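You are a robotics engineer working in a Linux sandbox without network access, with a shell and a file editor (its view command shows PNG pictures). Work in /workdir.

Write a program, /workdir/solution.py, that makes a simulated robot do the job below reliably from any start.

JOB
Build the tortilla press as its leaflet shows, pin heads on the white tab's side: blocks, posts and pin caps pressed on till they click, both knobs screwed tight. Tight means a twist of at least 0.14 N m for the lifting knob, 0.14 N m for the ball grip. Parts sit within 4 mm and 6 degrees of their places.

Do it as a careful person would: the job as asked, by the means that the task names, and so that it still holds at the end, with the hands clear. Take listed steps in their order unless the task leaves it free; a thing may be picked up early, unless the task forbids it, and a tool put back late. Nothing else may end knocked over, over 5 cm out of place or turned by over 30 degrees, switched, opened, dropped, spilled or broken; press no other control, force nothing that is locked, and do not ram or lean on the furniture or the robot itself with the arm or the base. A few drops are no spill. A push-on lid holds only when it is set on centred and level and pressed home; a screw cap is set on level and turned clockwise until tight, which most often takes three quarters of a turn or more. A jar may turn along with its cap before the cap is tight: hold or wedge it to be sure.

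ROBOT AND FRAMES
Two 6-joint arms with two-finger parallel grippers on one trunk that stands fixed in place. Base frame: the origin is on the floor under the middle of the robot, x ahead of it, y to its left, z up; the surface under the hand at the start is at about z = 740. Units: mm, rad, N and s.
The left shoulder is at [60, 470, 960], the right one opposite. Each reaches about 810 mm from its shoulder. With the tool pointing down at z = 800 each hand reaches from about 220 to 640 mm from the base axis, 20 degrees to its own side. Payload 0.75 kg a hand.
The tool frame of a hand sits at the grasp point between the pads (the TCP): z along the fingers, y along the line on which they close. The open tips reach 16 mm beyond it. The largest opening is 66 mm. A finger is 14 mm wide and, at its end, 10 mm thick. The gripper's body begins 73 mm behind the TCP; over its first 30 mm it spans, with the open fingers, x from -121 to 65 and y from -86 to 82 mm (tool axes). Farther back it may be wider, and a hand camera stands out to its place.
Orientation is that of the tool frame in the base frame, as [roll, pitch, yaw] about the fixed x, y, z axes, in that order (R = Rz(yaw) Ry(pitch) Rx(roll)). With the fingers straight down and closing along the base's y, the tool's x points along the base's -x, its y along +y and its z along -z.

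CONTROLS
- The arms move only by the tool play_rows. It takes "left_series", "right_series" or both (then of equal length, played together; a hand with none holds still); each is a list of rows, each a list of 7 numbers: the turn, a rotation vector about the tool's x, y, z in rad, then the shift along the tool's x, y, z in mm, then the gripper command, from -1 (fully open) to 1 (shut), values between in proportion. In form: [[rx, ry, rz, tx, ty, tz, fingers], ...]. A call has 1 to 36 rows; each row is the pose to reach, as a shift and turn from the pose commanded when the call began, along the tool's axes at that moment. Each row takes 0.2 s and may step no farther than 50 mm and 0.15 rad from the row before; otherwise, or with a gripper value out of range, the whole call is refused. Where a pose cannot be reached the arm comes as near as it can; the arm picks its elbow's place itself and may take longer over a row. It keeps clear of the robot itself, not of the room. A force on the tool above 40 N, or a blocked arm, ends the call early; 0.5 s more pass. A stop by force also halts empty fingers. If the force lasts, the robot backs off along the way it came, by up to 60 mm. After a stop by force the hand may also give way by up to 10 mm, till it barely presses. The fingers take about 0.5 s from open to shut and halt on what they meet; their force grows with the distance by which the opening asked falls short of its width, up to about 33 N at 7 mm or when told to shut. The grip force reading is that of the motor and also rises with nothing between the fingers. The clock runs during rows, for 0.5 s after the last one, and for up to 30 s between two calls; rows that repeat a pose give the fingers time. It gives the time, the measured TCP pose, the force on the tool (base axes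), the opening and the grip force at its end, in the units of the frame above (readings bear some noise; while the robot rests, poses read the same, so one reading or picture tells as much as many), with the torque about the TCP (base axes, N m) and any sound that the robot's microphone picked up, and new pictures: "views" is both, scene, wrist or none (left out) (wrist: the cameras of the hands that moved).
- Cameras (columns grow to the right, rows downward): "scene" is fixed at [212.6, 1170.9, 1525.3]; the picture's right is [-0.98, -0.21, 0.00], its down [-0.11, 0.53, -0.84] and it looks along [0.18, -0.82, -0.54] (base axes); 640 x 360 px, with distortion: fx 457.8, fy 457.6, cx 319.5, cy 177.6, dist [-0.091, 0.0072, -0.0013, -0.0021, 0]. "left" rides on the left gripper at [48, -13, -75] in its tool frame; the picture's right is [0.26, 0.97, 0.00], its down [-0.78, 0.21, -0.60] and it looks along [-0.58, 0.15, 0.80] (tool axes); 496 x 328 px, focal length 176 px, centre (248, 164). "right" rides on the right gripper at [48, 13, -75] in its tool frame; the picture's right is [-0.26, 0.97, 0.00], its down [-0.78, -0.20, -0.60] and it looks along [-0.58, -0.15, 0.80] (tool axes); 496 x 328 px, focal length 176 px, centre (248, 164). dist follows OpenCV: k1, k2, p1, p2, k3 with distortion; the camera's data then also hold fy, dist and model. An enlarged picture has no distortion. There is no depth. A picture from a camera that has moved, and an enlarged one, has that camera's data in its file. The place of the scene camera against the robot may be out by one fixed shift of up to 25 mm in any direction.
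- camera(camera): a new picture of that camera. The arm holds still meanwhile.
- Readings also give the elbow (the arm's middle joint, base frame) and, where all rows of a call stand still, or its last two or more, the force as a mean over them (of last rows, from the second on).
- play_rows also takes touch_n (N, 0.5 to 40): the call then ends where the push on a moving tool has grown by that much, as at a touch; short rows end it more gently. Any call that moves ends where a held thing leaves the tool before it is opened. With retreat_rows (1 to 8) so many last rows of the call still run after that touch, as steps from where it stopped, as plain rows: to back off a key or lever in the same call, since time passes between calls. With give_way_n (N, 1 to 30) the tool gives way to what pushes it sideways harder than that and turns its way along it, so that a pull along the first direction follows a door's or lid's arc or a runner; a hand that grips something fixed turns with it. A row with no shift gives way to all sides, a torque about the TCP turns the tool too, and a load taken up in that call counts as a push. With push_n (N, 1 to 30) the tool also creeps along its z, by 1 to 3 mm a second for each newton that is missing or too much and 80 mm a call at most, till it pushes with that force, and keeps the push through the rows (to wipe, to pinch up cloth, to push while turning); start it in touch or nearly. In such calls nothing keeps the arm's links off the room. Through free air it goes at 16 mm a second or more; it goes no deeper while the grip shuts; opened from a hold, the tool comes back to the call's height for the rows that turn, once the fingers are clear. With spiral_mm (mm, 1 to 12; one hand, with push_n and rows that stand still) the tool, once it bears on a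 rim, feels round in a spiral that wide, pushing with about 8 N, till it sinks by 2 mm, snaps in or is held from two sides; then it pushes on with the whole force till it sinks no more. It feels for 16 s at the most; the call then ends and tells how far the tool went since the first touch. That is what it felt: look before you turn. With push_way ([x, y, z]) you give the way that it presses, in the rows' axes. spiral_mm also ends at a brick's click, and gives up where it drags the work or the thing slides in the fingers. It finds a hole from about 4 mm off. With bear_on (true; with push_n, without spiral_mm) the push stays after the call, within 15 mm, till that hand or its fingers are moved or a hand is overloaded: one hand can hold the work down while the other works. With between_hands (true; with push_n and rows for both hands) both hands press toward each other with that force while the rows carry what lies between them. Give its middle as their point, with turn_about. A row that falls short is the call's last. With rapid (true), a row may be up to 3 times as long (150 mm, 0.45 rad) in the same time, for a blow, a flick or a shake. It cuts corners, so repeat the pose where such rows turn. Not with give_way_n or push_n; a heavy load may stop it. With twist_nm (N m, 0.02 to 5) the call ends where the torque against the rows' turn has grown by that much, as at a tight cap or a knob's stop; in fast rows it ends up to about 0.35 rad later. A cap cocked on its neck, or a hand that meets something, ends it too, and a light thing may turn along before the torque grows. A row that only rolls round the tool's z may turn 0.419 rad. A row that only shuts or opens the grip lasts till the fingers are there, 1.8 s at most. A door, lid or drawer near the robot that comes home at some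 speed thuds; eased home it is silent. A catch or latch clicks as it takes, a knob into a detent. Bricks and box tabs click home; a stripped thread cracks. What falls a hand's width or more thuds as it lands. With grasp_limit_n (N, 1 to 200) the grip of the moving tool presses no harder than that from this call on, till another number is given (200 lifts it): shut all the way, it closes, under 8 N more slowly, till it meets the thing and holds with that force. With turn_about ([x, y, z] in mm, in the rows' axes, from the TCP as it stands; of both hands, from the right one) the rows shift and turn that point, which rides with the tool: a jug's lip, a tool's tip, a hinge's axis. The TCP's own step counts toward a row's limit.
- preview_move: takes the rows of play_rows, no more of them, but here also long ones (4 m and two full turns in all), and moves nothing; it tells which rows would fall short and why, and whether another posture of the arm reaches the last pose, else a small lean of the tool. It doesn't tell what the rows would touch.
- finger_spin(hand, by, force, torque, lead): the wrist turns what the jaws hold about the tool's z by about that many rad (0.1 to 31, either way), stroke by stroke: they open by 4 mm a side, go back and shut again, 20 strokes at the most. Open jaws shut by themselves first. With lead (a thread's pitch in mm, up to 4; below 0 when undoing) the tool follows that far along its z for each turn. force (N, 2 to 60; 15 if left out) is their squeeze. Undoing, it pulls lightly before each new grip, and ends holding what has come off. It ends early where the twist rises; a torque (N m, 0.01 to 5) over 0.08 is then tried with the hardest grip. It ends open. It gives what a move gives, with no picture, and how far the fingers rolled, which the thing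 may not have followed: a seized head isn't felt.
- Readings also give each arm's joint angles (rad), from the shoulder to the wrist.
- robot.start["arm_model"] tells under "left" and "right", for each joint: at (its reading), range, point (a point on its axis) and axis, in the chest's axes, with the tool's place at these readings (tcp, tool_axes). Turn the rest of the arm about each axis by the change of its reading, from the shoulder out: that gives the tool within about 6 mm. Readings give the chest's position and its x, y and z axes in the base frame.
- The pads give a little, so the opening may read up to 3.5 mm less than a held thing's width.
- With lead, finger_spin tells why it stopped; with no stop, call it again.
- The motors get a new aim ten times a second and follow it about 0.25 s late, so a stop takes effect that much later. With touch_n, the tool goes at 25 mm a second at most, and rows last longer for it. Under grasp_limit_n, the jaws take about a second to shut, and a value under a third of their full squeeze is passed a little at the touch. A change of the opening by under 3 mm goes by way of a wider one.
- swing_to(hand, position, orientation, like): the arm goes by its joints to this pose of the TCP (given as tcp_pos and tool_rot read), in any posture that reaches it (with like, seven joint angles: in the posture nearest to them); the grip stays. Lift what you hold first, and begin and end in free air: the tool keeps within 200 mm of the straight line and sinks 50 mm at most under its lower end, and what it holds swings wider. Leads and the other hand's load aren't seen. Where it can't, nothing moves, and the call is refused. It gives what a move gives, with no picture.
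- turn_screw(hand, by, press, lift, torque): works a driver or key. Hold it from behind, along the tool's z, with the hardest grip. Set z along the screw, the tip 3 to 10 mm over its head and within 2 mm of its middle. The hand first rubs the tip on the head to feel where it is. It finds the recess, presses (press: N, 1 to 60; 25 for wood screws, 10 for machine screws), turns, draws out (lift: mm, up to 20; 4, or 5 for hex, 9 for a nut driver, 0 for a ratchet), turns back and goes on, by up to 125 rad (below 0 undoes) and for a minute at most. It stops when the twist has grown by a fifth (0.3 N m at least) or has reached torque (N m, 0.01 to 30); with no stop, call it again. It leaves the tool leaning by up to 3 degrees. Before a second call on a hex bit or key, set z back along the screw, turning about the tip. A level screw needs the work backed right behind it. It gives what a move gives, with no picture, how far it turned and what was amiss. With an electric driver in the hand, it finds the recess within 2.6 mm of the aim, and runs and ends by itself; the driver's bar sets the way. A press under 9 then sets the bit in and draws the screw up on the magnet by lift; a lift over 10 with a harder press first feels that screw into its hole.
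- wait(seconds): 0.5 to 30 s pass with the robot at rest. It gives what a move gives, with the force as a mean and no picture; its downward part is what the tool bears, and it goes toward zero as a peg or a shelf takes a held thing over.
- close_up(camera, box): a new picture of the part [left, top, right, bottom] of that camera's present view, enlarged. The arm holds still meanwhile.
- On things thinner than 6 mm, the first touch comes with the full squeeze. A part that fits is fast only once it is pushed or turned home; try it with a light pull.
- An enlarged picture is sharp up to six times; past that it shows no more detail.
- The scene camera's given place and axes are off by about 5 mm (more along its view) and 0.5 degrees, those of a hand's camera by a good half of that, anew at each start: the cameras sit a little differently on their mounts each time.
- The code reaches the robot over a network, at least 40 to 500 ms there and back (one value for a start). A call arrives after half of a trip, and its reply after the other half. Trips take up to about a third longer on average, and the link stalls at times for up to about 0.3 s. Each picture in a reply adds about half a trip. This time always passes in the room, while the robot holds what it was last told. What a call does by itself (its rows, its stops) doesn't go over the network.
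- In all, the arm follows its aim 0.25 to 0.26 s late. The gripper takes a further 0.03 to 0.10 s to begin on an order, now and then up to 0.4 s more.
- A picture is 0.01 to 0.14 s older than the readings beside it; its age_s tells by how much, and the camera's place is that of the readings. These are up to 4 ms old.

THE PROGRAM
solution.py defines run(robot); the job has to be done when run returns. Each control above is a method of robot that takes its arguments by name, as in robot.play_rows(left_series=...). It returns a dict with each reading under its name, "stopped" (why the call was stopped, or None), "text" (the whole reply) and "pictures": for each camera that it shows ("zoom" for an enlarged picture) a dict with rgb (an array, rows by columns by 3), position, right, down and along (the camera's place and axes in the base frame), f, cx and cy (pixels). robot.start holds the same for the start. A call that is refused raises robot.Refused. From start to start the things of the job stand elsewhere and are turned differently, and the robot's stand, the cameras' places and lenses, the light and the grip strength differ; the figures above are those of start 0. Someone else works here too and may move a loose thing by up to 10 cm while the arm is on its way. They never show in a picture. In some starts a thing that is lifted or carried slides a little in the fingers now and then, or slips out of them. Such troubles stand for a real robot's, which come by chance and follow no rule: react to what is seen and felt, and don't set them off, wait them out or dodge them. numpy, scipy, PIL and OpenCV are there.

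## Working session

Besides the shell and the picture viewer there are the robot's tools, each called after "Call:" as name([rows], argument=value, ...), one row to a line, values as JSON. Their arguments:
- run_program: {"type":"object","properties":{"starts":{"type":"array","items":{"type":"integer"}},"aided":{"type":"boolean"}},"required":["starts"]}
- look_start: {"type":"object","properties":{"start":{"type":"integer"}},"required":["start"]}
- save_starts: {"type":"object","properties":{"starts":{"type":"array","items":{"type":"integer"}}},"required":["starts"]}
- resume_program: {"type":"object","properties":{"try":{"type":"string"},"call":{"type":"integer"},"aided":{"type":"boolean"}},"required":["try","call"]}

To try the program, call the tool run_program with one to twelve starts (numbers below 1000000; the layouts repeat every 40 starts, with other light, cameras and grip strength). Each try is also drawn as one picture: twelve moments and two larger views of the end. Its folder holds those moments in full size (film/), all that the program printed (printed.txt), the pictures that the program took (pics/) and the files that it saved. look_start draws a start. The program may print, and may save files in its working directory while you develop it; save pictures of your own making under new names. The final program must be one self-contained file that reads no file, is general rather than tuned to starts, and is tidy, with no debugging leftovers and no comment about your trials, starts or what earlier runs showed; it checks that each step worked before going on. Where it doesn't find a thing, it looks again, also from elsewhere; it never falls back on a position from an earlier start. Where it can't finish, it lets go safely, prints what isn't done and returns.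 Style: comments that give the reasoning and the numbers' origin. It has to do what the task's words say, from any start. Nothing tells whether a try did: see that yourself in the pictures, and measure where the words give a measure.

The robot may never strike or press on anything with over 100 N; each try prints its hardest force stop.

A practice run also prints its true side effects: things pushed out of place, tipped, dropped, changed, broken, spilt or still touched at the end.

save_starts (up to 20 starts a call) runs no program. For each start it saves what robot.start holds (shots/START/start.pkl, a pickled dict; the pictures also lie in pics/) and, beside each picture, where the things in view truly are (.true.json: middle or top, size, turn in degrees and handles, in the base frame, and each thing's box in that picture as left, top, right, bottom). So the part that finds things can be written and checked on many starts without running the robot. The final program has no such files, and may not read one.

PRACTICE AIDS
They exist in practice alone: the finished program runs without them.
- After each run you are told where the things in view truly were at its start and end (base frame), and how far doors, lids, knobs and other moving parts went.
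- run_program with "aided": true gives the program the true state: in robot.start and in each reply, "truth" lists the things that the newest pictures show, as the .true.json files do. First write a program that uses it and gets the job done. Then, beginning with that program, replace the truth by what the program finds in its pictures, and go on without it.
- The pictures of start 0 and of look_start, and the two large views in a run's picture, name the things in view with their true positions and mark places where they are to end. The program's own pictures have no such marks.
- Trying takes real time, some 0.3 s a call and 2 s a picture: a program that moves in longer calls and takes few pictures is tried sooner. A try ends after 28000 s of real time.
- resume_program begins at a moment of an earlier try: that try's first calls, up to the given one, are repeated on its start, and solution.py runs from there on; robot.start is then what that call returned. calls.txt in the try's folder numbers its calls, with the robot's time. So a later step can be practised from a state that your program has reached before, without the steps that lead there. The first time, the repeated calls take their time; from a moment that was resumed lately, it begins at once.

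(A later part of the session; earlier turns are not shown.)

```bash
cd /workdir; cat src/i_find.py; sed -n 1,140p runs/036_start26/trace.txt | cut -c1-200
```

```text
# ----------------------------------------------------------------------------------------------
# Finding things anywhere on the table
# ----------------------------------------------------------------------------------------------
# The kit, from large to small: what is found hides its colours from the search for the next.
KIT = ["base", "plate", "disc", "rest", "lever", "post", "post", "block", "block", "ball", "knob"]
# The rest has a groove for each pin and a hollow for each cap.
ON_REST = [("long pin", (-51, -33, 18)), ("short pin", (-17, -33, 18)), ("cap", (17, -7.5, 17)), ("cap", (51, -7.5, 17))]
# Where the cameras are aimed, from the table's corner. A picture shows a band of about 250 x 600 mm.
STATIONS = [(100, 140), (320, 140), (320, 360), (320, 630), (100, 630), (135, 360)]


class Ground:
    """The colours that a camera sees, drawn as a map of the table's plane with 1 mm to a cell.
    Beyond it lie the floor and the neighbouring kit."""
    SIZE = (532, 788)

    def __init__(self, arm, pictures):
        self.eye, self.corner = arm.eye[:3, 3], arm.corner.copy()
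        cells = np.stack(np.mgrid[:self.SIZE[0], :self.SIZE[1]], -1) + self.corner
        seen = apply(inv(arm.eye), np.dstack([cells, np.full(self.SIZE, TABLE)]))
        self.open, self.looks = np.zeros(self.SIZE, bool), {look: np.zeros(self.SIZE, np.float32) for look in LOOKS}
        for picture in pictures:
            pixels = picture.project(seen)
            inside = picture.inside(pixels) & (seen[..., 2] > 0)
            self.open |= inside
            for look, image in self.looks.items():
                image[inside] = picture.sample(picture.looks(look), pixels)[inside]
        # The fingers are grown by 4 mm, since their shape is only known well near the tips.
        coarse = apply(arm.mount.value, seen[::4, ::4].reshape(-1, 3))
        hidden = Shape(finger_pieces(arm.gap), margin=4).hides(coarse, arm.mount.value[:3, 3])
        self.open &= ~np.kron(hidden.reshape(seen[::4, ::4].shape[:2]), np.ones((4, 4), bool))

    def shadows(self, shape, pose):
        """The outline of each piece on the map (as column, row) and its colour, the lowest first."""
        found = []
        for piece in shape.pieces:
            corners = apply(pose, piece.corners)
            flat = self.eye + (corners - self.eye) * (self.eye[2] - TABLE) / (self.eye[2] - corners[:, 2:])
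            outline = cv2.convexHull(np.float32(flat[:, :2] - self.corner))[:, 0, ::-1]
            found.append((corners[:, 2].max(), outline, piece.radius, piece.colour or "steel"))
        return [entry[1:] for entry in sorted(found, key=lambda entry: entry[0])]

    def evidence(self, look, things):
        """From -1 to 1: how far each cell speaks for a new piece of that look. A part may have
        fallen onto the press, so that only takes away its own colours."""
        taken = np.uint8(~self.open)
        for thing in things:
            for outline, _, colour in self.shadows(thing.shape, thing.pose):
                if thing.root.kind != "base" or set(LOOKS[colour]) & set(LOOKS[look]) or look == "wood":
                    cv2.fillConvexPoly(taken, np.int32(outline), 1)
        return (2 * self.looks[look] - 1) * (cv2.dilate(taken, np.ones((7, 7))) == 0)

    def stands(self, cell, lay, shape, things):
        """Where a thing stands whose middle shows at a cell: on the press's plate or deck, or on the table."""
        middle, sight = apply(lay, shape.middle), np.r_[cell + self.corner, TABLE] - self.eye
        for level in (FEET + DECK + 20, FEET + DECK, 0):
            point = self.eye + sight * (middle[2] + level - self.eye[2]) / sight[2]
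            under = np.array([[*point[:2], TABLE + level - 3]])
            if not level or shape.reach < 120 and any(thing.shape.distance(apply(inv(thing.pose), under)) < 0 for thing in things
                                                      if thing.kind in ("base", "plate")):
                return point - middle

    def proposals(self, shape, lays, period, things):
        """Places where a shape covers its own colours and has others round it, the best first, each
        with the poses that suit it. The outline is tried in all turns round the thickest patches of
        its colour. The score is 1.5 at best; a part that is half hidden still gets 0.55."""
        cell = int(np.clip(shape.reach / 20, 1, 4))
        half, slack = int((1.6 * shape.reach + 8) / cell), int((0.4 * shape.reach + 10) / cell)
        main, maps = shape.pieces[0].colour or "steel", {}
        for look in {piece.colour or "steel" for piece in shape.pieces}:
            small = cv2.resize(self.evidence(look, things), None, fx=1 / cell, fy=1 / cell, interpolation=cv2.INTER_AREA)
            maps[look] = np.pad(small, half + slack)
        heat = cv2.GaussianBlur(np.maximum(maps[main], 0), (0, 0), 0.4 * shape.reach / cell)
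        heat, found = np.ascontiguousarray(heat[half + slack:-half - slack, half + slack:-half - slack]), []
        for _ in range(6):
            row, column = np.unravel_index(np.argmax(heat), heat.shape)
            if heat[row, column] < 0.04:
                break
            cv2.circle(heat, (int(column), int(row)), int(1.5 * slack), 0, -1)
            seed, size = cell * np.array([row, column]), 2 * (half + slack) + 1
            for lay in lays:
                place, tries = self.stands(seed, lay, shape, things), []
                upright = abs(lay[2, 2]) > 0.9
                for yaw in np.arange(0, period if upright else 2 * np.pi, min(10 / shape.reach, 0.3)):
                    pose = moved(turn(yaw * Z) @ lay, place)
                    score = sum(cv2.matchTemplate(maps[look][row:row + size, column:column + size], weights, cv2.TM_CCORR)
                                for look, weights in self.template(shape, pose, seed, cell, half, main).items())
                    best = np.unravel_index(np.argmax(score), score.shape)
                    scale = 1 - (apply(pose, shape.middle)[2] - TABLE) / (self.eye[2] - TABLE)
                    tries.append((score[best], moved(pose, np.r_[scale * cell * (np.array(best) - slack), 0])))
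                found += [entry for entry in tries if entry[0] > 0.55]
        places = []
        for _, pose in sorted(found, key=lambda entry: -entry[0]):
            poses = next((poses for poses in places
                          if np.linalg.norm(apply(pose, shape.middle) - apply(poses[0], shape.middle)) < shape.reach / 2), None)
            if poses is None:
                places.append([pose])
            elif all(np.linalg.norm(rotvec(inv(other) @ pose)) > (0.5 if period <= np.pi else 1.0) for other in poses):
                poses.append(pose)
        return places

    def template(self, shape, pose, seed, cell, half, main):
        """Weights by look: they add up to 1 inside the outline, and to -0.5 in a band round it."""
        labels, looks = np.zeros((2 * half + 1,) * 2, np.uint8), [None, main]
        for outline, radius, colour in self.shadows(shape, pose):
            looks += [colour] * (colour not in looks)
            outline = np.int32(16 * ((outline - seed[::-1]) / cell + half))
            cv2.fillConvexPoly(labels, outline, looks.index(colour), shift=4)
        band = (cv2.dilate(labels, np.ones((2 * (5 // cell) + 3,) * 2)) > 0) & (labels == 0)
        weights = {look: np.float32((labels == k) / np.count_nonzero(labels)) for k, look in enumerate(looks) if k}
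        weights[main] -= np.float32(band / (2 * band.sum()))
        return weights


class Finder:
    def __init__(self, world):
        self.world = world
        self.missing = [Thing(world.belief, kind, np.eye(4), np.eye(6)) for kind in KIT]
        self.riders = [Thing(world.belief, kind, shift(*place) @ ACROSS, spread_of([0.7, 0.7, 1.5], [1.5, 1, 0.1]))
                       for kind, place in ON_REST]
        for part in self.riders:
            part.holder = self.missing[KIT.index("rest")]
        self.base, self.hints = self.missing[0], {}
        # The arms that have seen their own fingers, and whether both have seen the base.
        self.ready, self.agreed = [], False

    def survey(self):
        """The base is large and its edges are straight, so it tells each camera how it is tilted.
        That comes first; then the table's edges can be measured, and the small parts placed."""
        world, (left, right) = self.world, self.world.arms
        for y in (130, 280, -20):
            if self.base in self.missing and world.overlook((390, y, TABLE), 330, [left]):
                self.get_ready(left)
                self.find_corner(left)
                self.scan(left, [self.base])
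        if self.base in self.missing:
            raise Trouble("the base can't be found")
        if right not in self.ready:
            self.find_corner(left)
            self.scan(left, self.missing)
        if not self.agreed:
            near_end = np.r_[world.corner + (110, 170), TABLE]
            self.take_bearings(right, [near_end + share * (self.base.middle - near_end) for share in (0.5, 1, 0)])
            if world.overlook(near_end, 330, [right]):
                world.see(right, self.base)
                self.scan(right, self.missing)
                self.find_corner(right, axes=[1])
            self.agreed = True
        self.search()

    def take_bearings(self, arm, targets):
        """A camera's first look at the base may be 40 mm off, where the grain and the wrong row of dowels
        give it a support of up to 0.7. So the search starts from all round, and only a full fit counts."""
        world, base = self.world, self.base
        for target in targets:
            if world.overlook(target, 330, [arm]):
                self.get_ready(arm)
                guesses = [(moved(base.pose, step), world.expect(arm, base)[2]) for step in (0 * X, *ring(25, 6)[1:])]
                _, fit = world.best_of(arm, base, base.shape, world.frame_up(arm, base), guesses)
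                if fit.support > 0.76 and fit.details > 0.5 and world.see(arm, base, start=arm.eye @ fit.pose):
                    return
        raise Trouble(f"the {arm.side} camera doesn't find the base", lost=base)

    def get_ready(self, arm):
        if arm not in self.ready:
            arm.tint = table_tint(arm.shoot().rgb)
            self.world.find_fingers(arm)
            self.ready.append(arm)

    def find_corner(self, arm, axes=(0, 1)):
        """The table's corner is where the quarter plane begins that holds most of the table's colour
        and least of others. The parts hide much of the table, so other colours count for less."""
        picture, cells = arm.shoot(), np.stack(np.mgrid[560:120:-3, 400:-420:-3], -1)
        seen = apply(inv(arm.eye), np.dstack([cells, np.full(cells.shape[:2], TABLE)]))
        pixels = picture.project(seen)
        votes = (picture.sample(picture.looks("table"), pixels) - 0.25) * picture.inside(pixels) * (seen[..., 2] > 0)
        votes *= picture.sample(picture.looks("black"), pixels) < 0.5
        best = np.argmax(votes.cumsum(0).cumsum(1))
        self.world.corner[list(axes)] = cells.reshape(-1, 2)[best, list(axes)]

    def lose(self, thing):
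        """A thing is not where it was; it takes along what rides on it."""
        thing.ride_on(None)
        self.riders += [part for part in self.world.things if part.root is thing and part is not thing]
        self.world.things = [other for other in self.world.things if other.root is not thing]
        self.missing.append(thing)
        self.hints[thing], thing.strayed = thing.middle, True

    def search(self, fallen=False):
        """Looks for all that is missing: where it was last or nearly seen, then all over the table,
        then from other sides, and at last for parts that lie askew."""
        world = self.world
        for count, (heading, step) in enumerate([(0, 0), (50, 45), (-50, -45)]):
            places = [(self.hints[thing][:2], 260, heading + more)
                      for thing in self.missing if thing in self.hints for more in (0, 90)]
            places += [(world.corner + station + (step / 2, step), 330, heading) for station in STATIONS]
            for place, distance, turned in places:
                arm = self.missing and world.overlook((*place, TABLE), distance, world.arms, turned)
                if arm:
                    self.scan(arm, self.missing, fallen or count > 0, count > 1)
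        if self.missing:
            raise Trouble("can't find the " + ", ".join(thing.kind for thing in self.missing))

    def outfit(self, thing):
        """A thing's shape with all that rides on it."""
        shape = thing.shape
        for part in self.riders:
            if part.root is thing:
                shape = shape.joined(part.shape, inv(thing.pose) @ part.pose)
        return shape

    def scan(self, arm, things, fallen=False, leaning=False):
        """Looks for some things from where the hand is."""
        pictures = [arm.enlarge(np.array([left * arm.lens.width, 0]), 0.5) for left in (0, 0.25, 0.5)] if things else []
        ground, failed = None, set()
        for thing in list(things):
            if thing.kind in failed:
                continue
            # Each find tells more of where the camera is, so the map is drawn anew.
            ground, shape = ground or Ground(arm, pictures), self.outfit(thing)
            period = 0.01 if thing.kind in ROUND else np.pi if thing.kind in UPRIGHTS else 2 * np.pi
            places = ground.proposals(shape, LAYS[thing.kind][:None if fallen else 1], period, self.world.things)
            if any(self.confirm(arm, thing, shape, poses[:6 if fallen else 3], leaning) for poses in places[:3]):
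                ground = None
            else:
                failed.add(thing.kind)

    def confirm(self, arm, thing, shape, poses, leaning):
        """Takes a close look at one place, where a thing may lie in any of these poses. Colours
        hardly tell one end from the other, so its dowels, stud or tab have to. A plain box needs
        more support, since the floor's boards and the leaflet's lines give it some."""
        # Plate and lever may lie askew on the base, so the base is told by its own edges.
        riders = [part for part in self.riders if part.root is thing]
        shape, hiding = (thing.shape, riders) if thing is self.base else (shape, [])
        world, guesses, middle = self.world, [], shift(*shape.middle)

        def put(pose, shifts):
            thing.place.reset(pose, 0 * np.eye(6))
            thing.loosen([shifts, shifts, 6 if leaning else 0.5], [10, 10, 6] if leaning else [0.3, 0.3, 5])

        for pose in poses:
            put(pose, 4)
            guesses.append((pose, world.expect(arm, thing)[2]))
        tipped = [k for k, pose in enumerate(poses) if not lies_well(thing.kind, pose)]
        k, fit = world.best_of(arm, thing, shape, arm.shoot(apply(poses[0], shape.corners), 14), guesses, hiding, tipped)
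        plain, pose = thing.kind in UPRIGHTS, arm.eye @ fit.pose
        if fit.support < least_support(thing) or (apply(pose, shape.middle)[:2] < world.corner + 3).any():
            return False
        self.hints[thing] = apply(pose, shape.pieces[0].middle)
        if fit.support < 0.68 if plain else fit.details < 0.35 and thing.kind not in ROUND:
            return False
        # It lies flat on what it lies on; what the picture says otherwise is an error of the arm.
        step = difference(poses[k] @ middle, pose @ middle)
        level = frame(rot(step[5] * Z) @ poses[k][:3, :3], apply(poses[k], shape.middle) + step[:3] * [1, 1, 0])
        put(level @ inv(middle), 15)
        world.things += [thing] + riders
        if not world.see(arm, thing, start=pose):
            del world.things[-1 - len(riders):]
            return False
        self.missing.remove(thing)
        self.riders = [part for part in self.riders if part not in riders]
        return True
   0    0.0 #### step survey
   0    0.0 overlook  (390 130 740.00) 330 (left)
   0    0.0  travel  right [ 330. -440. 1010.]z[ 0.  0. -1.]
   1    2.9  travel  left [363.7 143.2 986.5]z[ 0.  0. -1.]
   2    4.9  = left
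   4    4.9 fit fingers ok sup 0.97 sur 1.2 det 0.96 n 250 d [-0.1 -0.5 -1.1] [-0.1  0.1  0.3] sd [0.08 0.11 0.22] [0.2 0.2 0.1]
   9    4.9 fit base best 0/2 sup 0.83 sur 3.0 det 0.74 n 298 d [-2.   0.1 -4.3] [-1.9 -2.  -1.3] sd [0.1  0.09 0.2 ] [0.2 0.2 0.1]
  10    4.9 fit base ok sup 0.84 sur 1.9 det 0.78 n 326 d [ 0.5 -0.6 -4.2] [-1.9 -2.3 -0. ] sd [0.09 0.08 0.19] [0.2 0.2 0. ]
  10    4.9 FOUND base [354.  164.5 757.7] [354.  164.4 742. ]z[0. 0. 1.] yaw -89.4
  15    4.9 fit lever best 1/2 sup 0.88 sur 2.8 det 0.57 n 321 d [-1.5  5.7 -6.1] [0.6 0.1 3. ] sd [0.36 0.34 0.78] [0.3 0.4 0.2]
  16    4.9 fit lever ok sup 0.88 sur 2.9 det 0.52 n 354 d [-0.4  0.4 -6.8] [0.4 0.2 0. ] sd [0.4  0.38 0.86] [0.3 0.4 0.2]
  16    4.9 FOUND lever [464.7 164.3 755.4] [464.8 164.5 739.6]z[-0.01 -0.    1.  ] yaw -85.3
  17    4.9 fit post best 0/1 sup 0.27 sur 2.7 det 0.61 n 320 d [ 0.9 -0.5 -5.2] [-0.3 -0.4  7.2] sd [0.68 0.37 1.06] [0.2 0.3 0.3]
  18    4.9 fit block best 0/3 sup 0.79 sur 3.2 det 0.62 n 251 d [3.4 2.  6.2] [-0.8  0.8 -6.1] sd [0.35 0.23 0.73] [0.2 0.3 0.2]
  19    4.9 fit block ok sup 0.79 sur 2.9 det 0.62 n 251 d [-0.1 -0.2  6.3] [-0.8  0.8  0. ] sd [0.35 0.23 0.74] [0.2 0.3 0.2]
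  19    4.9 FOUND block [390.5 -24.1 753.2] [390.5 -24.2 740.2]z[-0.  0.  1.] yaw 79.4
  20    4.9 fit block best 0/1 sup 0.62 sur 1.7 det 0.00 n 87 d [-0.2  1.8  2.4] [-0.3 -0.1  6.6] sd [1.28 0.2  1.83] [0.4 0.5 0.4]
  21    4.9 fit block best 1/2 sup 0.85 sur 3.0 det 0.00 n 166 d [-0.3  1.   4.1] [-0.4  0.5 11.9] sd [0.56 0.87 1.47] [0.4 0.3 0.5]
  22    4.9 fit block ok sup 0.85 sur 1.9 det 0.00 n 165 d [-0.1 -0.1  4.1] [-0.4  0.6  0.1] sd [0.57 0.87 1.48] [0.4 0.3 0.5]
  22    4.9 FOUND block [349.6 -99.6 753.2] [349.6 -99.6 740.2]z[0. 0. 1.] yaw 46.2
  22    4.9 overlook  [401.83  69.74 748.91] 330 (right)
  22    4.9  travel  left [ 330.  440. 1010.]z[ 0.  0. -1.]
  23   21.3  travel  right [304.3  20.  972.2]z[ 0.32  0.12 -0.94]
  24   25.3  = right
  26   25.3 fit fingers ok sup 0.95 sur 2.5 det 0.93 n 234 d [ 1.4  3.8 -4.3] [ 0.   0.1 -0.2] sd [0.08 0.11 0.21] [0.2 0.3 0.1]
  27   25.3 fit base best 0/7 sup 0.89 sur 2.6 det 0.83 n 285 d [ 13.9  14.5 -14. ] [ 4.4 -3.9  2.9] sd [0.21 0.2  0.45] [0.2 0.2 0.1]
  28   25.3 fit base ok sup 0.87 sur 2.8 det 0.82 n 400 d [ 14.1  14.3 -13.5] [ 4.6 -4.1  2.9] sd [0.1  0.09 0.23] [0.1 0.1 0. ]
  28   25.3 overlook  [451. -30. 740.] 330 (right)
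  28   25.3  travel  right [380.6 -39.7 982.7]z[ 0.17  0.   -0.98]
  29   29.1  = right
  30   29.1 fit base ok sup 0.89 sur 1.0 det 0.83 n 229 d [-1.2 -1.2  1.2] [-0.1  0.1  0.1] sd [0.34 0.44 1.24] [0.2 0.2 0.1]
  34   29.1 fit rest best 0/2 sup 0.76 sur 0.9 det 0.72 n 400 d [-1.3  1.7 -0.9] [0.1 0.3 2.4] sd [0.04 0.14 0.19] [0.1 0.1 0.1]
  35   29.1 fit rest ok sup 0.82 sur 0.9 det 0.79 n 400 d [-0.3  0.2 -1.1] [ 0.2 -0.1 -0.3] sd [0.05 0.15 0.21] [0.1 0.1 0.1]
  35   29.1 FOUND rest [528.6 -64.6 748.7] [528.6 -64.6 739.9]z[-0.  0.  1.] yaw -94.3
  36   29.1 search 
  36   29.1  overlook  (441.00 -51.00 740.00) 330 (left right) 0
  36   29.1   travel  right [370.6 -60.7 982.6]z[ 0.17  0.   -0.98]
  37   35.2   = right
  40   35.2  overlook  (661.00 -51.00 740.00) 330 (left right) 0
  40   35.2   travel  right [504.8 -60.7 938.6]z[ 0.53  0.   -0.85]
  41   38.8   = right
  45   38.8  fit disc best 1/2 sup 0.23 sur 0.5 det 0.08 n 400 d [-0.2  0.6  0.8] [-0.1  0.2 -0.9] sd [0.99 1.04 0.69] [0.1 0.1 0.2]
  46   38.8  fit post best 0/1 sup 0.86 sur 1.5 det 0.76 n 199 d [ 1.2 -2.1 -2.4] [ 0.3  0.3 -2.6] sd [0.1  0.94 0.79] [0.4 0.2 0.4]
  47   38.8  fit post ok sup 0.86 sur 1.3 det 0.77 n 195 d [-0.2  0.2 -2.4] [ 0.3  0.4 -0.1] sd [0.1  0.9  0.75] [0.4 0.2 0.4]
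  47   38.8  FOUND post [553.7  51.3 772.4] [553.7  51.2 739.9]z[-0.  0.  1.] yaw 120.4
  47   38.8  overlook  (661.00 169.00 740.00) 330 (left right) 0
  47   38.8   travel  right [ 330. -440. 1010.]z[ 0.  0. -1.]
  48   47.0   travel  left [551.8 181.9 963.8]z[ 0.34  0.   -0.94]
  49   50.0   = left
  53   50.0  fit disc best 0/3 sup 0.26 sur 4.4 det 0.23 n 400 d [ 8.7  8.5 10.2] [ 0.9  1.3 -1.7] sd [0.25 0.1  0.36] [0.2 0.2 0.2]
  54   50.0  fit disc best 2/3 sup 0.18 sur 3.0 det 0.27 n 356 d [10.  -6.1 -5.7] [ 0.3 -1.   1.5] sd [0.63 0.51 0.91] [0.3 0.2 0.3]
  55   50.0  fit disc best 2/3 sup 0.92 sur 1.1 det 0.00 n 223 d [ 0.5 -0.3  2. ] [-0.5 -0.1  1.2] sd [0.22 1.29 1.49] [0.3 0.3 0.9]
  56   50.0  fit post best 0/3 sup 0.77 sur 1.7 det 0.00 n 221 d [-0.7 -1.  -0.6] [0.2 0.2 7.8] sd [0.52 0.13 0.74] [0.1 0.3 0.2]
  57   50.0  fit post ok sup 0.78 sur 0.6 det 0.00 n 246 d [-0.3  0.1 -0.3] [0.2 0.2 0.1] sd [0.51 0.13 0.72] [0.1 0.3 0.2]
  57   50.0  FOUND post [541.1 240.6 772.5] [541.1 240.6 740. ]z[ 0. -0.  1.] yaw 23.3
  57   50.0  overlook  (661.00 439.00 740.00) 330 (left right) 0
  57   50.0   travel  left [592.3 452.  979.4]z[ 0.17  0.   -0.98]
  58   57.9   = left
  62   57.9  fit disc best 0/3 sup 0.20 sur 2.5 det 0.22 n 359 d [-7.7 -4.6  4.2] [ 0.7 -0.2  0.4] sd [0.15 0.51 0.66] [0.2 0.3 0.1]
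  63   57.9  fit disc best 2/3 sup 0.23 sur 2.4 det 0.28 n 400 d [-8.1  4.8  3.5] [-0.1  0.6  6.1] sd [0.43 0.36 0.58] [0.2 0.2 0.3]
  64   57.9  fit disc best 0/1 sup 0.18 sur 4.4 det 0.06 n 395 d [-3.7 19.8  3.4] [ 0.7  0.5 -6.7] sd [0.14 0.66 0.7 ] [0.2 0.2 0.1]
  65   57.9  fit knob best 0/1 sup 0.22 sur 1.0 det 0.06 n 99 d [ 3.5 -1.4  1.1] [-0.4 -0.1 -0.8] sd [2.23 0.5  2.16] [0.7 0.7 4.4]
  66   57.9  fit knob best 0/1 sup 0.22 sur 2.6 det 0.06 n 99 d [  3.7 -13.8   1.8] [-0.7 -0.2 -0.3] sd [2.18 0.46 2.09] [0.7 0.7 4.5]
  66   57.9  overlook  (441.00 439.00 740.00) 330 (left right) 0
  66   57.9   travel  left [414.9 452.  987.7]z[ 0.  0. -1.]
  67   64.4   = left
  71   64.4  fit disc best 0/3 sup 0.80 sur 0.6 det 0.60 n 333 d [-1.1 -0.   0.3] [-0.   0.2  2.5] sd [0.1  0.07 0.31] [0.3 0.2 0.1]
  72   64.4  fit disc ok sup 0.79 sur 0.3 det 0.58 n 374 d [ 0.  -0.   0.3] [-0.   0.1  0.1] sd [0.09 0.06 0.27] [0.2 0.2 0.1]
  72   64.4  FOUND disc [492.7 433.1 750.3] [494.4 417.9 740. ]z[-0. -0.  1.] yaw -173.7
  72   64.4  overlook  (476.00 169.00 740.00) 330 (left right) 0
  72   64.4   travel  left [449.9 181.9 987.7]z[ 0.  0. -1.]
  73   70.3   = left
  76   70.3  overlook  (463.50 -6.00 740.00) 330 (left right) 50
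  76   70.3   travel  left [ 330.  440. 1010.]z[ 0.  0. -1.]
  77   75.3   travel  right [425.6 -66.2 982.6]z[ 0.11  0.13 -0.98]
  78   78.7   = right
  81   78.7  overlook  (683.50 -6.00 740.00) 330 (left right) 50
  81   78.7   travel  right [ 590.5 -131.9  938.6]z[ 0.34  0.41 -0.85]
  82   82.4   = right
  86   82.4  fit knob best 0/6 sup 0.32 sur 1.6 det 0.26 n 84 d [-8.2 -3.6  1.4] [-0.1 -1.8 -0.6] sd [2.71 1.64 1.38] [0.7 1.4 0.7]
  87   82.4  fit knob best 0/6 sup 0.33 sur 0.8 det 0.24 n 87 d [ 1.6  2.  -0.2] [-0.2 -2.2  0.3] sd [2.5  1.55 1.36] [0.7 1.4 0.7]
  88   82.4  fit knob best 0/6 sup 0.30 sur 2.6 det 0.27 n 91 d [5.6 9.7 1.4] [ 0.2 -2.7  1.2] sd [2.23 1.49 1.22] [0.7 1.2 0.7]
  88   82.4  overlook  (683.50 214.00 740.00) 330 (left right) 50
  88   82.4   travel  right [ 330. -440. 1010.]z[ 0.  0. -1.]
  89   89.8   travel  left [573.7 207.8 963.8]z[ 0.34  0.06 -0.94]
  90   92.7   = left
  94   92.7  fit knob best 5/6 sup 0.77 sur 1.5 det 0.79 n 91 d [-0.7 -0.1  3.9] [ 0.5 -0.2 -1.9] sd [1.6  0.51 1.23] [0.6 0.6 4. ]
  95   92.7  fit knob ok sup 0.77 sur 1.5 det 0.80 n 90 d [ 0.  -0.   3.8] [ 0.6 -0.2 -0.9] sd [1.66 0.54 1.28] [0.6 0.6 4.1]
  95   92.7  FOUND knob [842.8 289.8 750.1] [842.8 289.8 740.1]z[ 0. -0.  1.] yaw -2.7
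  95   92.7  overlook  (683.50 484.00 740.00) 330 (left right) 50
  95   92.7   travel  left [603.4 408.6 963.8]z[ 0.22  0.26 -0.94]
  96   98.5   = left
  99   98.5  overlook  (463.50 484.00 740.00) 330 (left right) 50
  99   98.5   travel  left [436.8 472.3 987.7]z[ 0.  0. -1.]
 100  102.2   = left
 103  102.2  overlook  (498.50 214.00 740.00) 330 (left right) 50
 103  102.2   travel  left [471.8 202.3 987.7]z[ 0.  0. -1.]
 104  106.4   = left
 107  106.4  overlook  (418.50 -96.00 740.00) 330 (left right) -50
 107  106.4   travel  left [ 330.  440. 1010.]z[ 0.  0. -1.]
 108  111.5   travel  right [393.6 -81.3 991.2]z[ 0.  0. -1.]
 109  114.7   = right
 112  114.7  overlook  (638.50 -96.00 740.00) 330 (left right) -50
 112  114.7   travel  right [ 330. -440. 1010.]z[ 0.  0. -1.]
 113  120.3   travel  left [549.8  29.8 936.2]z[ 0.34 -0.41 -0.85]
 114  123.9   = left
 117  123.9  overlook  (638.50 124.00 740.00) 330 (left right) -50
 117  123.9   travel  left [578.2 216.  963.8]z[ 0.22 -0.26 -0.94]
 118  128.4   = left
 121  128.4  overlook  (638.50 394.00 740.00) 330 (left right) -50
 121  128.4   travel  left [604.2 454.9 979.4]z[ 0.11 -0.13 -0.98]
 122  133.1   = left
 125  133.1  overlook  (418.50 394.00 740.00) 330 (left right) -50
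 125  133.1   travel  left [411.6 422.3 987.7]z[ 0.  0. -1.]
 126  136.9   = left
 129  136.9  overlook  (453.50 124.00 740.00) 330 (left right) -50
 129  136.9   travel  left [446.6 152.3 987.7]z[ 0.  0. -1.]
 130  141.6   = left
 133  141.6  !! Trouble("can't find the plate, ball") 
 133  141.6 #### TROUBLE Trouble("can't find the plate, ball") search:202 < survey:149 < survey:66
 133  141.6 recover 
 133  141.6  withdraw  left
 133  141.6  withdraw  right
 133  141.6 #### step survey
 133  141.6 search 
 133  141.6  overlook  (441.00 -51.00 740.00) 330 (left right) 0
 133  141.6   travel  left [ 330.  440. 1010.]z[ 0.  0. -1.]
 134  146.1   travel  right [370.5 -60.7 982.6]z[ 0.17  0.   -0.98]
 135  149.5   = right
 138  149.5  overlook  (661.00 -51.00 740.00) 330 (left right) 0
 138  149.5   travel  right [504.8 -60.7 938.6]z[ 0.53  0.   -0.85]
 139  153.0   = right
 142  153.0  overlook  (661.00 169.00 740.00) 330 (left right) 0
 142  153.0   travel  right [ 330. -440. 1010.]z[ 0.  0. -1.]
 143  159.0   travel  left [551.8 181.9 963.8]z[ 0.34  0.   -0.94]
 144  162.0   = left
 147  162.0  overlook  (661.00 439.00 740.00) 330 (left right) 0
 147  162.0   travel  left [592.3 451.9 979.4]z[ 0.17  0.   -0.98]
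 148  166.8   = left
 151  166.8  overlook  (441.00 439.00 740.00) 330 (left right) 0
```

```bash
cd /workdir; ls runs/036_start26/pics | head -60 | tr '\n' ' '; grep -n "def table_tint" -A22 src/c_vision.py; grep -n "LOOKS" -B1 -A14 src/c_vision.py | sed -n 1,90p
```

```text
000_left.json 000_left.png 000_right.json 000_right.png 000_scene.json 000_scene.png 003_zoom.json 003_zoom.png 005_zoom.json 005_zoom.png 006_zoom.json 006_zoom.png 007_zoom.json 007_zoom.png 008_zoom.json 008_zoom.png 009_zoom.json 009_zoom.png 010_zoom.json 010_zoom.png 011_zoom.json 011_zoom.png 012_zoom.json 012_zoom.png 013_zoom.json 013_zoom.png 014_zoom.json 014_zoom.png 016_zoom.json 016_zoom.png 017_zoom.json 017_zoom.png 018_zoom.json 018_zoom.png 019_zoom.json 019_zoom.png 020_zoom.json 020_zoom.png 021_zoom.json 021_zoom.png 023_zoom.json 023_zoom.png 024_zoom.json 024_zoom.png 025_zoom.json 025_zoom.png 029_zoom.json 029_zoom.png 030_zoom.json 030_zoom.png 031_zoom.json 031_zoom.png 032_zoom.json 032_zoom.png 034_zoom.json 034_zoom.png 035_zoom.json 035_zoom.png 036_zoom.json 036_zoom.png 33:def table_tint(rgb):
34-    """The colour cast of a camera, from the table's colour in a wide picture (mean shift)."""
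35-    values, mode = log_colours(rgb[::3, ::3]).reshape(-1, 3), np.r_[TABLE_TINT, 5.1]
36-    for width in (1.6, 1.2, 1.0, 1.0, 1.0):
37-        weights = np.exp(-0.5 * (((values - mode) / (width * np.array([0.05, 0.08, 0.3]))) ** 2).sum(1))
38-        mode = weights @ values / (weights.sum() + 1e-9)
39-    return mode[:2] - TABLE_TINT
40-
41-
42-class Picture:
43-    def __init__(self, data, tint=(0.0, 0.0)):
44-        self.rgb = np.asarray(data["rgb"], np.uint8)
45-        self.height, self.width = self.rgb.shape[:2]
46-        self.f, self.centre = data["f"], np.array([data["cx"], data["cy"]]) - 0.5
47-        self.read = frame(square(np.array([data["right"], data["down"], data["along"]]).T),
48-                          data["position"])
49-        smooth = cv2.GaussianBlur(self.rgb.astype(np.float32), (0, 0), 0.6)
50-        self.colours = smooth @ OPPONENT.T
51-        self.logs = log_colours(smooth) - np.float32([*tint, 0])
52-        self.steps, self.odds = None, None
53-
54-    def looks(self, kind):
55-        """For each pixel the chance that it shows this kind of piece."""
22-# What each kind of piece may look like.
23:LOOKS = {"dark": ("dark",), "oak": ("oak",), "dowel": ("table", "oak"), "white": ("white", "grey"),
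24-         "steel": ("white", "grey", "black"), "black": ("black", "grey"), "green": ("green",),
25-         "red": ("red",), "wood": ("dark", "oak"), "table": ("table",)}
26-
27-
28-def log_colours(rgb):
29-    logs = np.log(np.asarray(rgb, np.float32) + 6)
30-    return np.stack([logs[..., 0] - logs[..., 1], logs[..., 1] - logs[..., 2], logs[..., 1]], -1)
31-
32-
33-def table_tint(rgb):
34-    """The colour cast of a camera, from the table's colour in a wide picture (mean shift)."""
35-    values, mode = log_colours(rgb[::3, ::3]).reshape(-1, 3), np.r_[TABLE_TINT, 5.1]
36-    for width in (1.6, 1.2, 1.0, 1.0, 1.0):
37-        weights = np.exp(-0.5 * (((values - mode) / (width * np.array([0.05, 0.08, 0.3]))) ** 2).sum(1))
--
64-            total = sum(odds.values()) + np.float32(0.02)
65:            self.odds = {look: sum(odds[name] for name in names) / total for look, names in LOOKS.items()}
66-        return self.odds[kind]
67-
68-    def project(self, points):
69-        return self.f * points[..., :2] / np.maximum(points[..., 2:], 1.0) + self.centre
70-
71-    def rays(self, pixels):
72-        flat = (np.asarray(pixels, float) - self.centre) / self.f
73-        return np.concatenate([flat, np.ones_like(flat[..., :1])], -1)
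74-
75-    def inside(self, pixels, margin=0):
76-        return ((pixels >= margin) & (pixels <= np.array([self.width, self.height]) - 1 - margin)).all(-1)
77-
78-    def sample(self, image, pixels):
79-        flat = pixels.reshape(len(pixels), -1, 2).astype(np.float32)
```

```bash
cd /workdir; ls runs/036_start20/pics | sort -n | tail -40 | tr '\n' ' '; ls runs/036_start20/; cat mont.py
```

```text
1032_zoom.json 1032_zoom.png 1034_zoom.json 1034_zoom.png 1036_zoom.json 1036_zoom.png 1042_zoom.json 1042_zoom.png 1043_zoom.json 1043_zoom.png 1044_zoom.json 1044_zoom.png 1046_zoom.json 1046_zoom.png 1048_zoom.json 1048_zoom.png 1054_zoom.json 1054_zoom.png 1055_zoom.json 1055_zoom.png 1056_zoom.json 1056_zoom.png 1058_zoom.json 1058_zoom.png 1059_zoom.json 1059_zoom.png 1060_zoom.json 1060_zoom.png 1062_zoom.json 1062_zoom.png 1063_zoom.json 1063_zoom.png 1064_zoom.json 1064_zoom.png 1067_zoom.json 1067_zoom.png 1068_zoom.json 1068_zoom.png 1069_zoom.json 1069_zoom.png calls.txt
film
film.png
fits.pkl
moves.pkl
ov
pics
printed.txt
solution.py
trace.txt
import sys
from PIL import Image, ImageDraw
def mont(files,out,cols=3,scale=1.0,labels=None):
    ims=[Image.open(f).convert('RGB') if isinstance(f,str) else Image.fromarray(f) for f in files]
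    ims=[i.resize((int(i.width*scale),int(i.height*scale)),Image.LANCZOS) for i in ims]
    w=max(i.width for i in ims);h=max(i.height for i in ims)
    rows=(len(ims)+cols-1)//cols
    M=Image.new('RGB',(w*cols,h*rows))
    for k,i in enumerate(ims):
        M.paste(i,(w*(k%cols),h*(k//cols)))
        l=labels[k] if labels else (files[k][-30:] if isinstance(files[k],str) else str(k))
        ImageDraw.Draw(M).text((w*(k%cols)+2,h*(k//cols)+2),l,fill=(255,255,0))
    M.save(out)
if __name__=='__main__':
    mont(sys.argv[4:],sys.argv[1],int(sys.argv[2]),float(sys.argv[3]))
```

```bash
cd /workdir; P=runs/036_start26/pics; python3 mont.py v/a.png 3 1.0 $P/003_zoom.png $P/005_zoom.png $P/006_zoom.png $P/007_zoom.png $P/012_zoom.png $P/000_scene.png;  P=runs/036_start20/pics; python3 mont.py v/b.png 2 1.0 $P/1067_zoom.png $P/1068_zoom.png $P/1069_zoom.png $P/1048_zoom.png; sed -n 1,66p src/c_vision.py
```

```text
# ----------------------------------------------------------------------------------------------
# Fitting shapes to the edges in pictures
# ----------------------------------------------------------------------------------------------
# Brightness and two colour differences. The colours count double: shadows and wood grain are
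# mostly steps in brightness, the outlines of the parts are steps in colour too.
OPPONENT = np.array([[0.33, 0.34, 0.33], [1.6, -1.6, 0.0], [0.8, 0.8, -1.6]], np.float32)

# The materials as Gaussians over (log R/G, log G/B, log G), with the table's own colour moved to
# TABLE_TINT: name, mean, standard deviations, correlations (first with second, first with third,
# second with third).
TABLE_TINT = np.array([0.19, 0.28])
MATERIALS = [
    ("table", (0.19, 0.28, 5.08), (0.03, 0.05, 0.25), (0.6, -0.4, -0.3)),
    ("dark", (0.34, 0.21, 4.3), (0.08, 0.11, 0.35), (0.85, 0.0, 0.0)),
    ("oak", (0.39, 0.50, 4.65), (0.08, 0.12, 0.35), (0.7, -0.4, -0.3)),
    ("white", (0.04, 0.03, 5.3), (0.04, 0.05, 0.25), (0.5, 0.0, 0.0)),
    ("grey", (0.03, -0.02, 4.6), (0.08, 0.10, 0.4), (0.7, 0.0, 0.0)),
    ("black", (0.03, -0.02, 3.5), (0.11, 0.13, 0.4), (0.6, 0.0, 0.0)),
    ("green", (-0.55, 0.42, 4.4), (0.22, 0.14, 0.4), (-0.5, 0.0, 0.0)),
    ("red", (1.05, 0.05, 3.9), (0.25, 0.10, 0.4), (0.3, -0.5, 0.0)),
]
# What each kind of piece may look like.
LOOKS = {"dark": ("dark",), "oak": ("oak",), "dowel": ("table", "oak"), "white": ("white", "grey"),
         "steel": ("white", "grey", "black"), "black": ("black", "grey"), "green": ("green",),
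         "red": ("red",), "wood": ("dark", "oak"), "table": ("table",)}


def log_colours(rgb):
    logs = np.log(np.asarray(rgb, np.float32) + 6)
    return np.stack([logs[..., 0] - logs[..., 1], logs[..., 1] - logs[..., 2], logs[..., 1]], -1)


def table_tint(rgb):
    """The colour cast of a camera, from the table's colour in a wide picture (mean shift)."""
    values, mode = log_colours(rgb[::3, ::3]).reshape(-1, 3), np.r_[TABLE_TINT, 5.1]
    for width in (1.6, 1.2, 1.0, 1.0, 1.0):
        weights = np.exp(-0.5 * (((values - mode) / (width * np.array([0.05, 0.08, 0.3]))) ** 2).sum(1))
        mode = weights @ values / (weights.sum() + 1e-9)
    return mode[:2] - TABLE_TINT


class Picture:
    def __init__(self, data, tint=(0.0, 0.0)):
        self.rgb = np.asarray(data["rgb"], np.uint8)
        self.height, self.width = self.rgb.shape[:2]
        self.f, self.centre = data["f"], np.array([data["cx"], data["cy"]]) - 0.5
        self.read = frame(square(np.array([data["right"], data["down"], data["along"]]).T),
                          data["position"])
        smooth = cv2.GaussianBlur(self.rgb.astype(np.float32), (0, 0), 0.6)
        self.colours = smooth @ OPPONENT.T
        self.logs = log_colours(smooth) - np.float32([*tint, 0])
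        self.steps, self.odds = None, None

    def looks(self, kind):
        """For each pixel the chance that it shows this kind of piece."""
        if self.odds is None:
            odds = {}
            for name, mean, deviations, (ab, ac, bc) in MATERIALS:
                cover = np.outer(deviations, deviations) * [[1, ab, ac], [ab, 1, bc], [ac, bc, 1]]
                whiten = np.linalg.inv(np.linalg.cholesky(cover)).astype(np.float32)
                far = (((self.logs - np.float32(mean)) @ whiten.T) ** 2) @ np.ones(3, np.float32)
                # Student's t with 9 degrees of freedom: shadows and glare lie far out.
                odds[name] = odds.get(name, 0) + np.linalg.det(whiten) / (1 + far / 9) ** 6
            total = sum(odds.values()) + np.float32(0.02)
            self.odds = {look: sum(odds[name] for name in names) / total for look, names in LOOKS.items()}
        return self.odds[kind]
```

View /workdir/v/a.png

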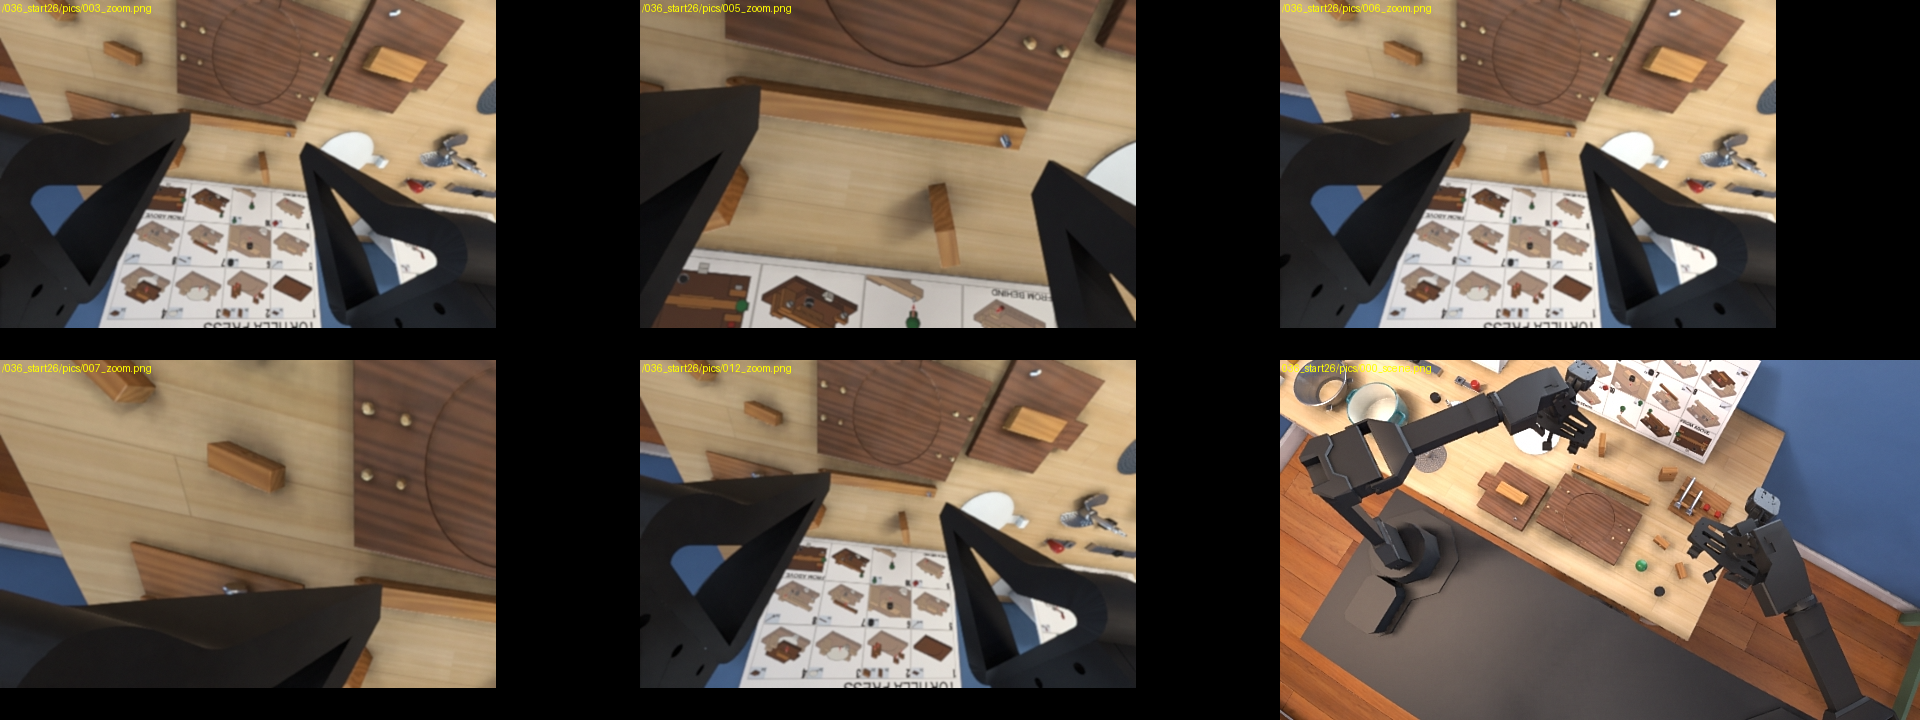

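View /workdir/v/b.png

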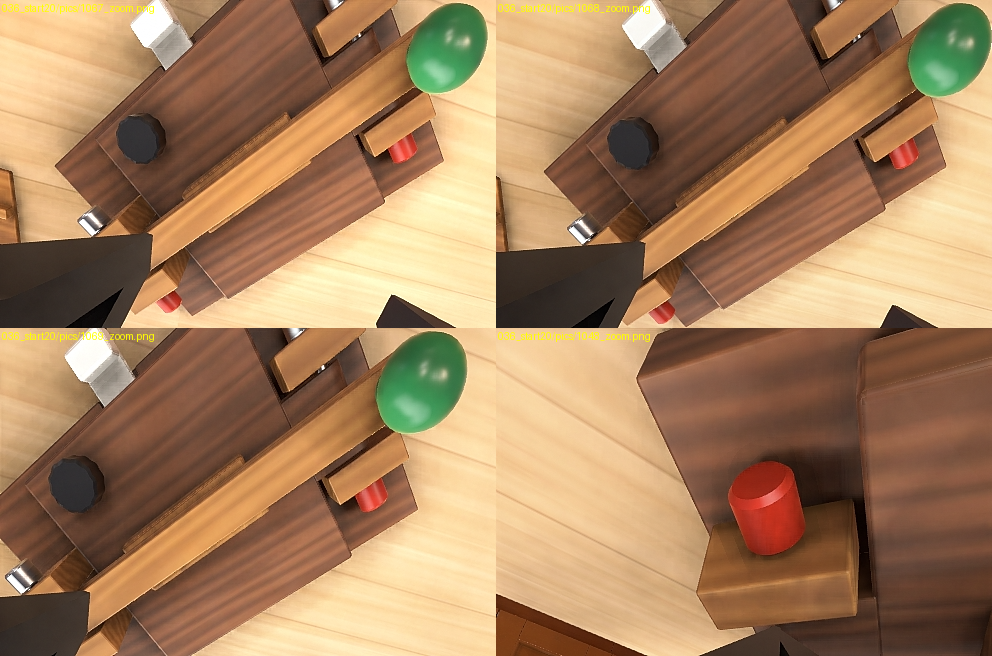

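```bash
cd /workdir; for d in runs/036_* runs/035_* runs/034_*; do echo -n "$d  "; [ -f $d/trace.txt ] && grep -m1 -A0 '^ *[0-9]* *[0-9.]* overlook  \[.*740\. *\] 330 (right)' $d/trace.txt | tr '\n' ' '; [ -f $d/trace.txt ] && grep -m1 'overlook  (.* 330 (left right) 0' $d/trace.txt | tr '\n' ' '; echo; done; grep -n "corner" src/*.py | grep -v corners
```

```text
runs/036_start20    25   22.0 overlook  [373. -87. 740.] 330 (right)   39   25.4  overlook  (363.00 -111.00 740.00) 330 (left right) 0 
runs/036_start21    35   25.2 overlook  [316. -30. 740.] 330 (right)   48   28.2  overlook  (306.00 -60.00 740.00) 330 (left right) 0 
runs/036_start22    30   22.0 overlook  [358. -78. 740.] 330 (right)   42   24.3  overlook  (348.00 -108.00 740.00) 330 (left right) 0 
runs/036_start23    30   37.8 overlook  [364. -84. 740.] 330 (right)   40   43.4  overlook  (354.00 -111.00 740.00) 330 (left right) 0 
runs/036_start24    30   22.5 overlook  [367. -90. 740.] 330 (right)   44   25.0  overlook  (357.00 -159.00 740.00) 330 (left right) 0 
runs/036_start25    30   24.2 overlook  [349.  30. 740.] 330 (right)   40   26.6  overlook  (339.00 -6.00 740.00) 330 (left right) 0 
runs/036_start26    28   25.3 overlook  [451. -30. 740.] 330 (right)   36   29.1  overlook  (441.00 -51.00 740.00) 330 (left right) 0 
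runs/036_start27    32   26.5 overlook  [370. -27. 740.] 330 (right)   42   30.4  overlook  (360.00 -60.00 740.00) 330 (left right) 0 
runs/036_start28    36   30.0 overlook  [370.  69. 740.] 330 (right)   47   33.0  overlook  (360.00 39.00 740.00) 330 (left right) 0 
runs/036_start29    32   25.2 overlook  [361.  18. 740.] 330 (right)   42   27.9  overlook  (351.00 -9.00 740.00) 330 (left right) 0 
runs/035_start54  
runs/035_start58  
runs/034_start0    31   28.7 overlook  [358. -78. 740.] 330 (right)   42   33.0  overlook  (348.00 -111.00 740.00) 330 (left right) 0 
runs/034_start11    28   27.3 overlook  [355. -81. 740.] 330 (right)   36   30.9  overlook  (345.00 -108.00 740.00) 330 (left right) 0 
runs/034_start13    27   19.1 overlook  [358. -36. 740.] 330 (right)   57   42.4  overlook  (348.00 -57.00 740.00) 330 (left right) 0 
runs/034_start2    33   41.6 overlook  [370. -84. 740.] 330 (right)   45   47.3  overlook  (360.00 -114.00 740.00) 330 (left right) 0 
runs/034_start3    24   18.9 overlook  [355. -81. 740.] 330 (right)   50   36.9  overlook  (345.00 -108.00 740.00) 330 (left right) 0 
runs/034_start4    28   27.4 overlook  [373. -84. 740.] 330 (right)   43   31.6  overlook  (363.00 -114.00 740.00) 330 (left right) 0 
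runs/034_start5    27   21.1 overlook  [379. -93. 740.] 330 (right)   41   24.3  overlook  (369.00 -114.00 740.00) 330 (left right) 0 
runs/034_start8    28   20.4 overlook  [361. -81. 740.] 330 (right)   37   22.9  overlook  (351.00 -111.00 740.00) 330 (left right) 0 
src/e_arm.py:70:    def __init__(self, link, belief, corner, side, start):
src/e_arm.py:71:        self.link, self.corner, self.side, self.sign = link, corner, side, 1 if side == "left" else -1
src/e_arm.py:137:        leaflet = np.maximum(tool[..., 0, 3:], self.corner[0] + 375) + 30 + 0.45 * (z - TABLE)
src/e_arm.py:138:        return ((x < leaflet + slack) & ((y < self.corner[1] + 790) | (z > TABLE + 88 - slack))).all(-1)
src/e_arm.py:323:    def enlarge(self, corner, share):
src/f_world.py:33:        self.corner = np.full(2, np.inf)   # of the table, nearest and farthest right, once it has been seen
src/f_world.py:34:        self.arms = self.link.arms = [Arm(self.link, self.belief, self.corner, side, robot.start) for side in ("left", "right")]
src/f_world.py:63:            off = edges & ((points[..., :2] < self.corner + margin + 5) | (points[..., :2] > self.corner + (385, 755))).any(-1)
src/g_plan.py:10:    down along another, leaning by some degrees, till their lowest corner is level with a point."""
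src/g_plan.py:14:        corner = (16 - PINCH) * np.cos(lean * DEG) + 7 * abs(np.sin(lean * DEG))
src/g_plan.py:15:        self.pose = frame(R, point + corner * up - PINCH * R[:, 2])
src/g_plan.py:297:        places = np.array([(*self.world.corner + (x, y), 0) for x in range(35, 380, 25) for y in range(35, 750, 25)])
src/g_plan.py:307:            risk = np.clip(1 - (poses[:, 0, :2] @ np.r_[part.shape.middle, 1] - self.world.corner).min(1) / 120, 0, 1) ** 2
src/g_plan.py:378:            edges = np.minimum(rim - world.corner, world.corner + (395, 775) - rim)[..., :-3, :].min((1, 2, 3))
src/i_find.py:8:# Where the cameras are aimed, from the table's corner. A picture shows a band of about 250 x 600 mm.
src/i_find.py:18:        self.eye, self.corner = arm.eye[:3, 3], arm.corner.copy()
src/i_find.py:19:        cells = np.stack(np.mgrid[:self.SIZE[0], :self.SIZE[1]], -1) + self.corner
src/i_find.py:39:            outline = cv2.convexHull(np.float32(flat[:, :2] - self.corner))[:, 0, ::-1]
src/i_find.py:55:        middle, sight = apply(lay, shape.middle), np.r_[cell + self.corner, TABLE] - self.eye
src/i_find.py:134:                self.find_corner(left)
src/i_find.py:139:            self.find_corner(left)
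src/i_find.py:142:            near_end = np.r_[world.corner + (110, 170), TABLE]
src/i_find.py:147:                self.find_corner(right, axes=[1])
src/i_find.py:170:    def find_corner(self, arm, axes=(0, 1)):
src/i_find.py:171:        """The table's corner is where the quarter plane begins that holds most of the table's colour
src/i_find.py:179:        self.world.corner[list(axes)] = cells.reshape(-1, 2)[best, list(axes)]
src/i_find.py:196:            places += [(world.corner + station + (step / 2, step), 330, heading) for station in STATIONS]
src/i_find.py:247:        if fit.support < least_support(thing) or (apply(pose, shape.middle)[:2] < world.corner + 3).any():
```

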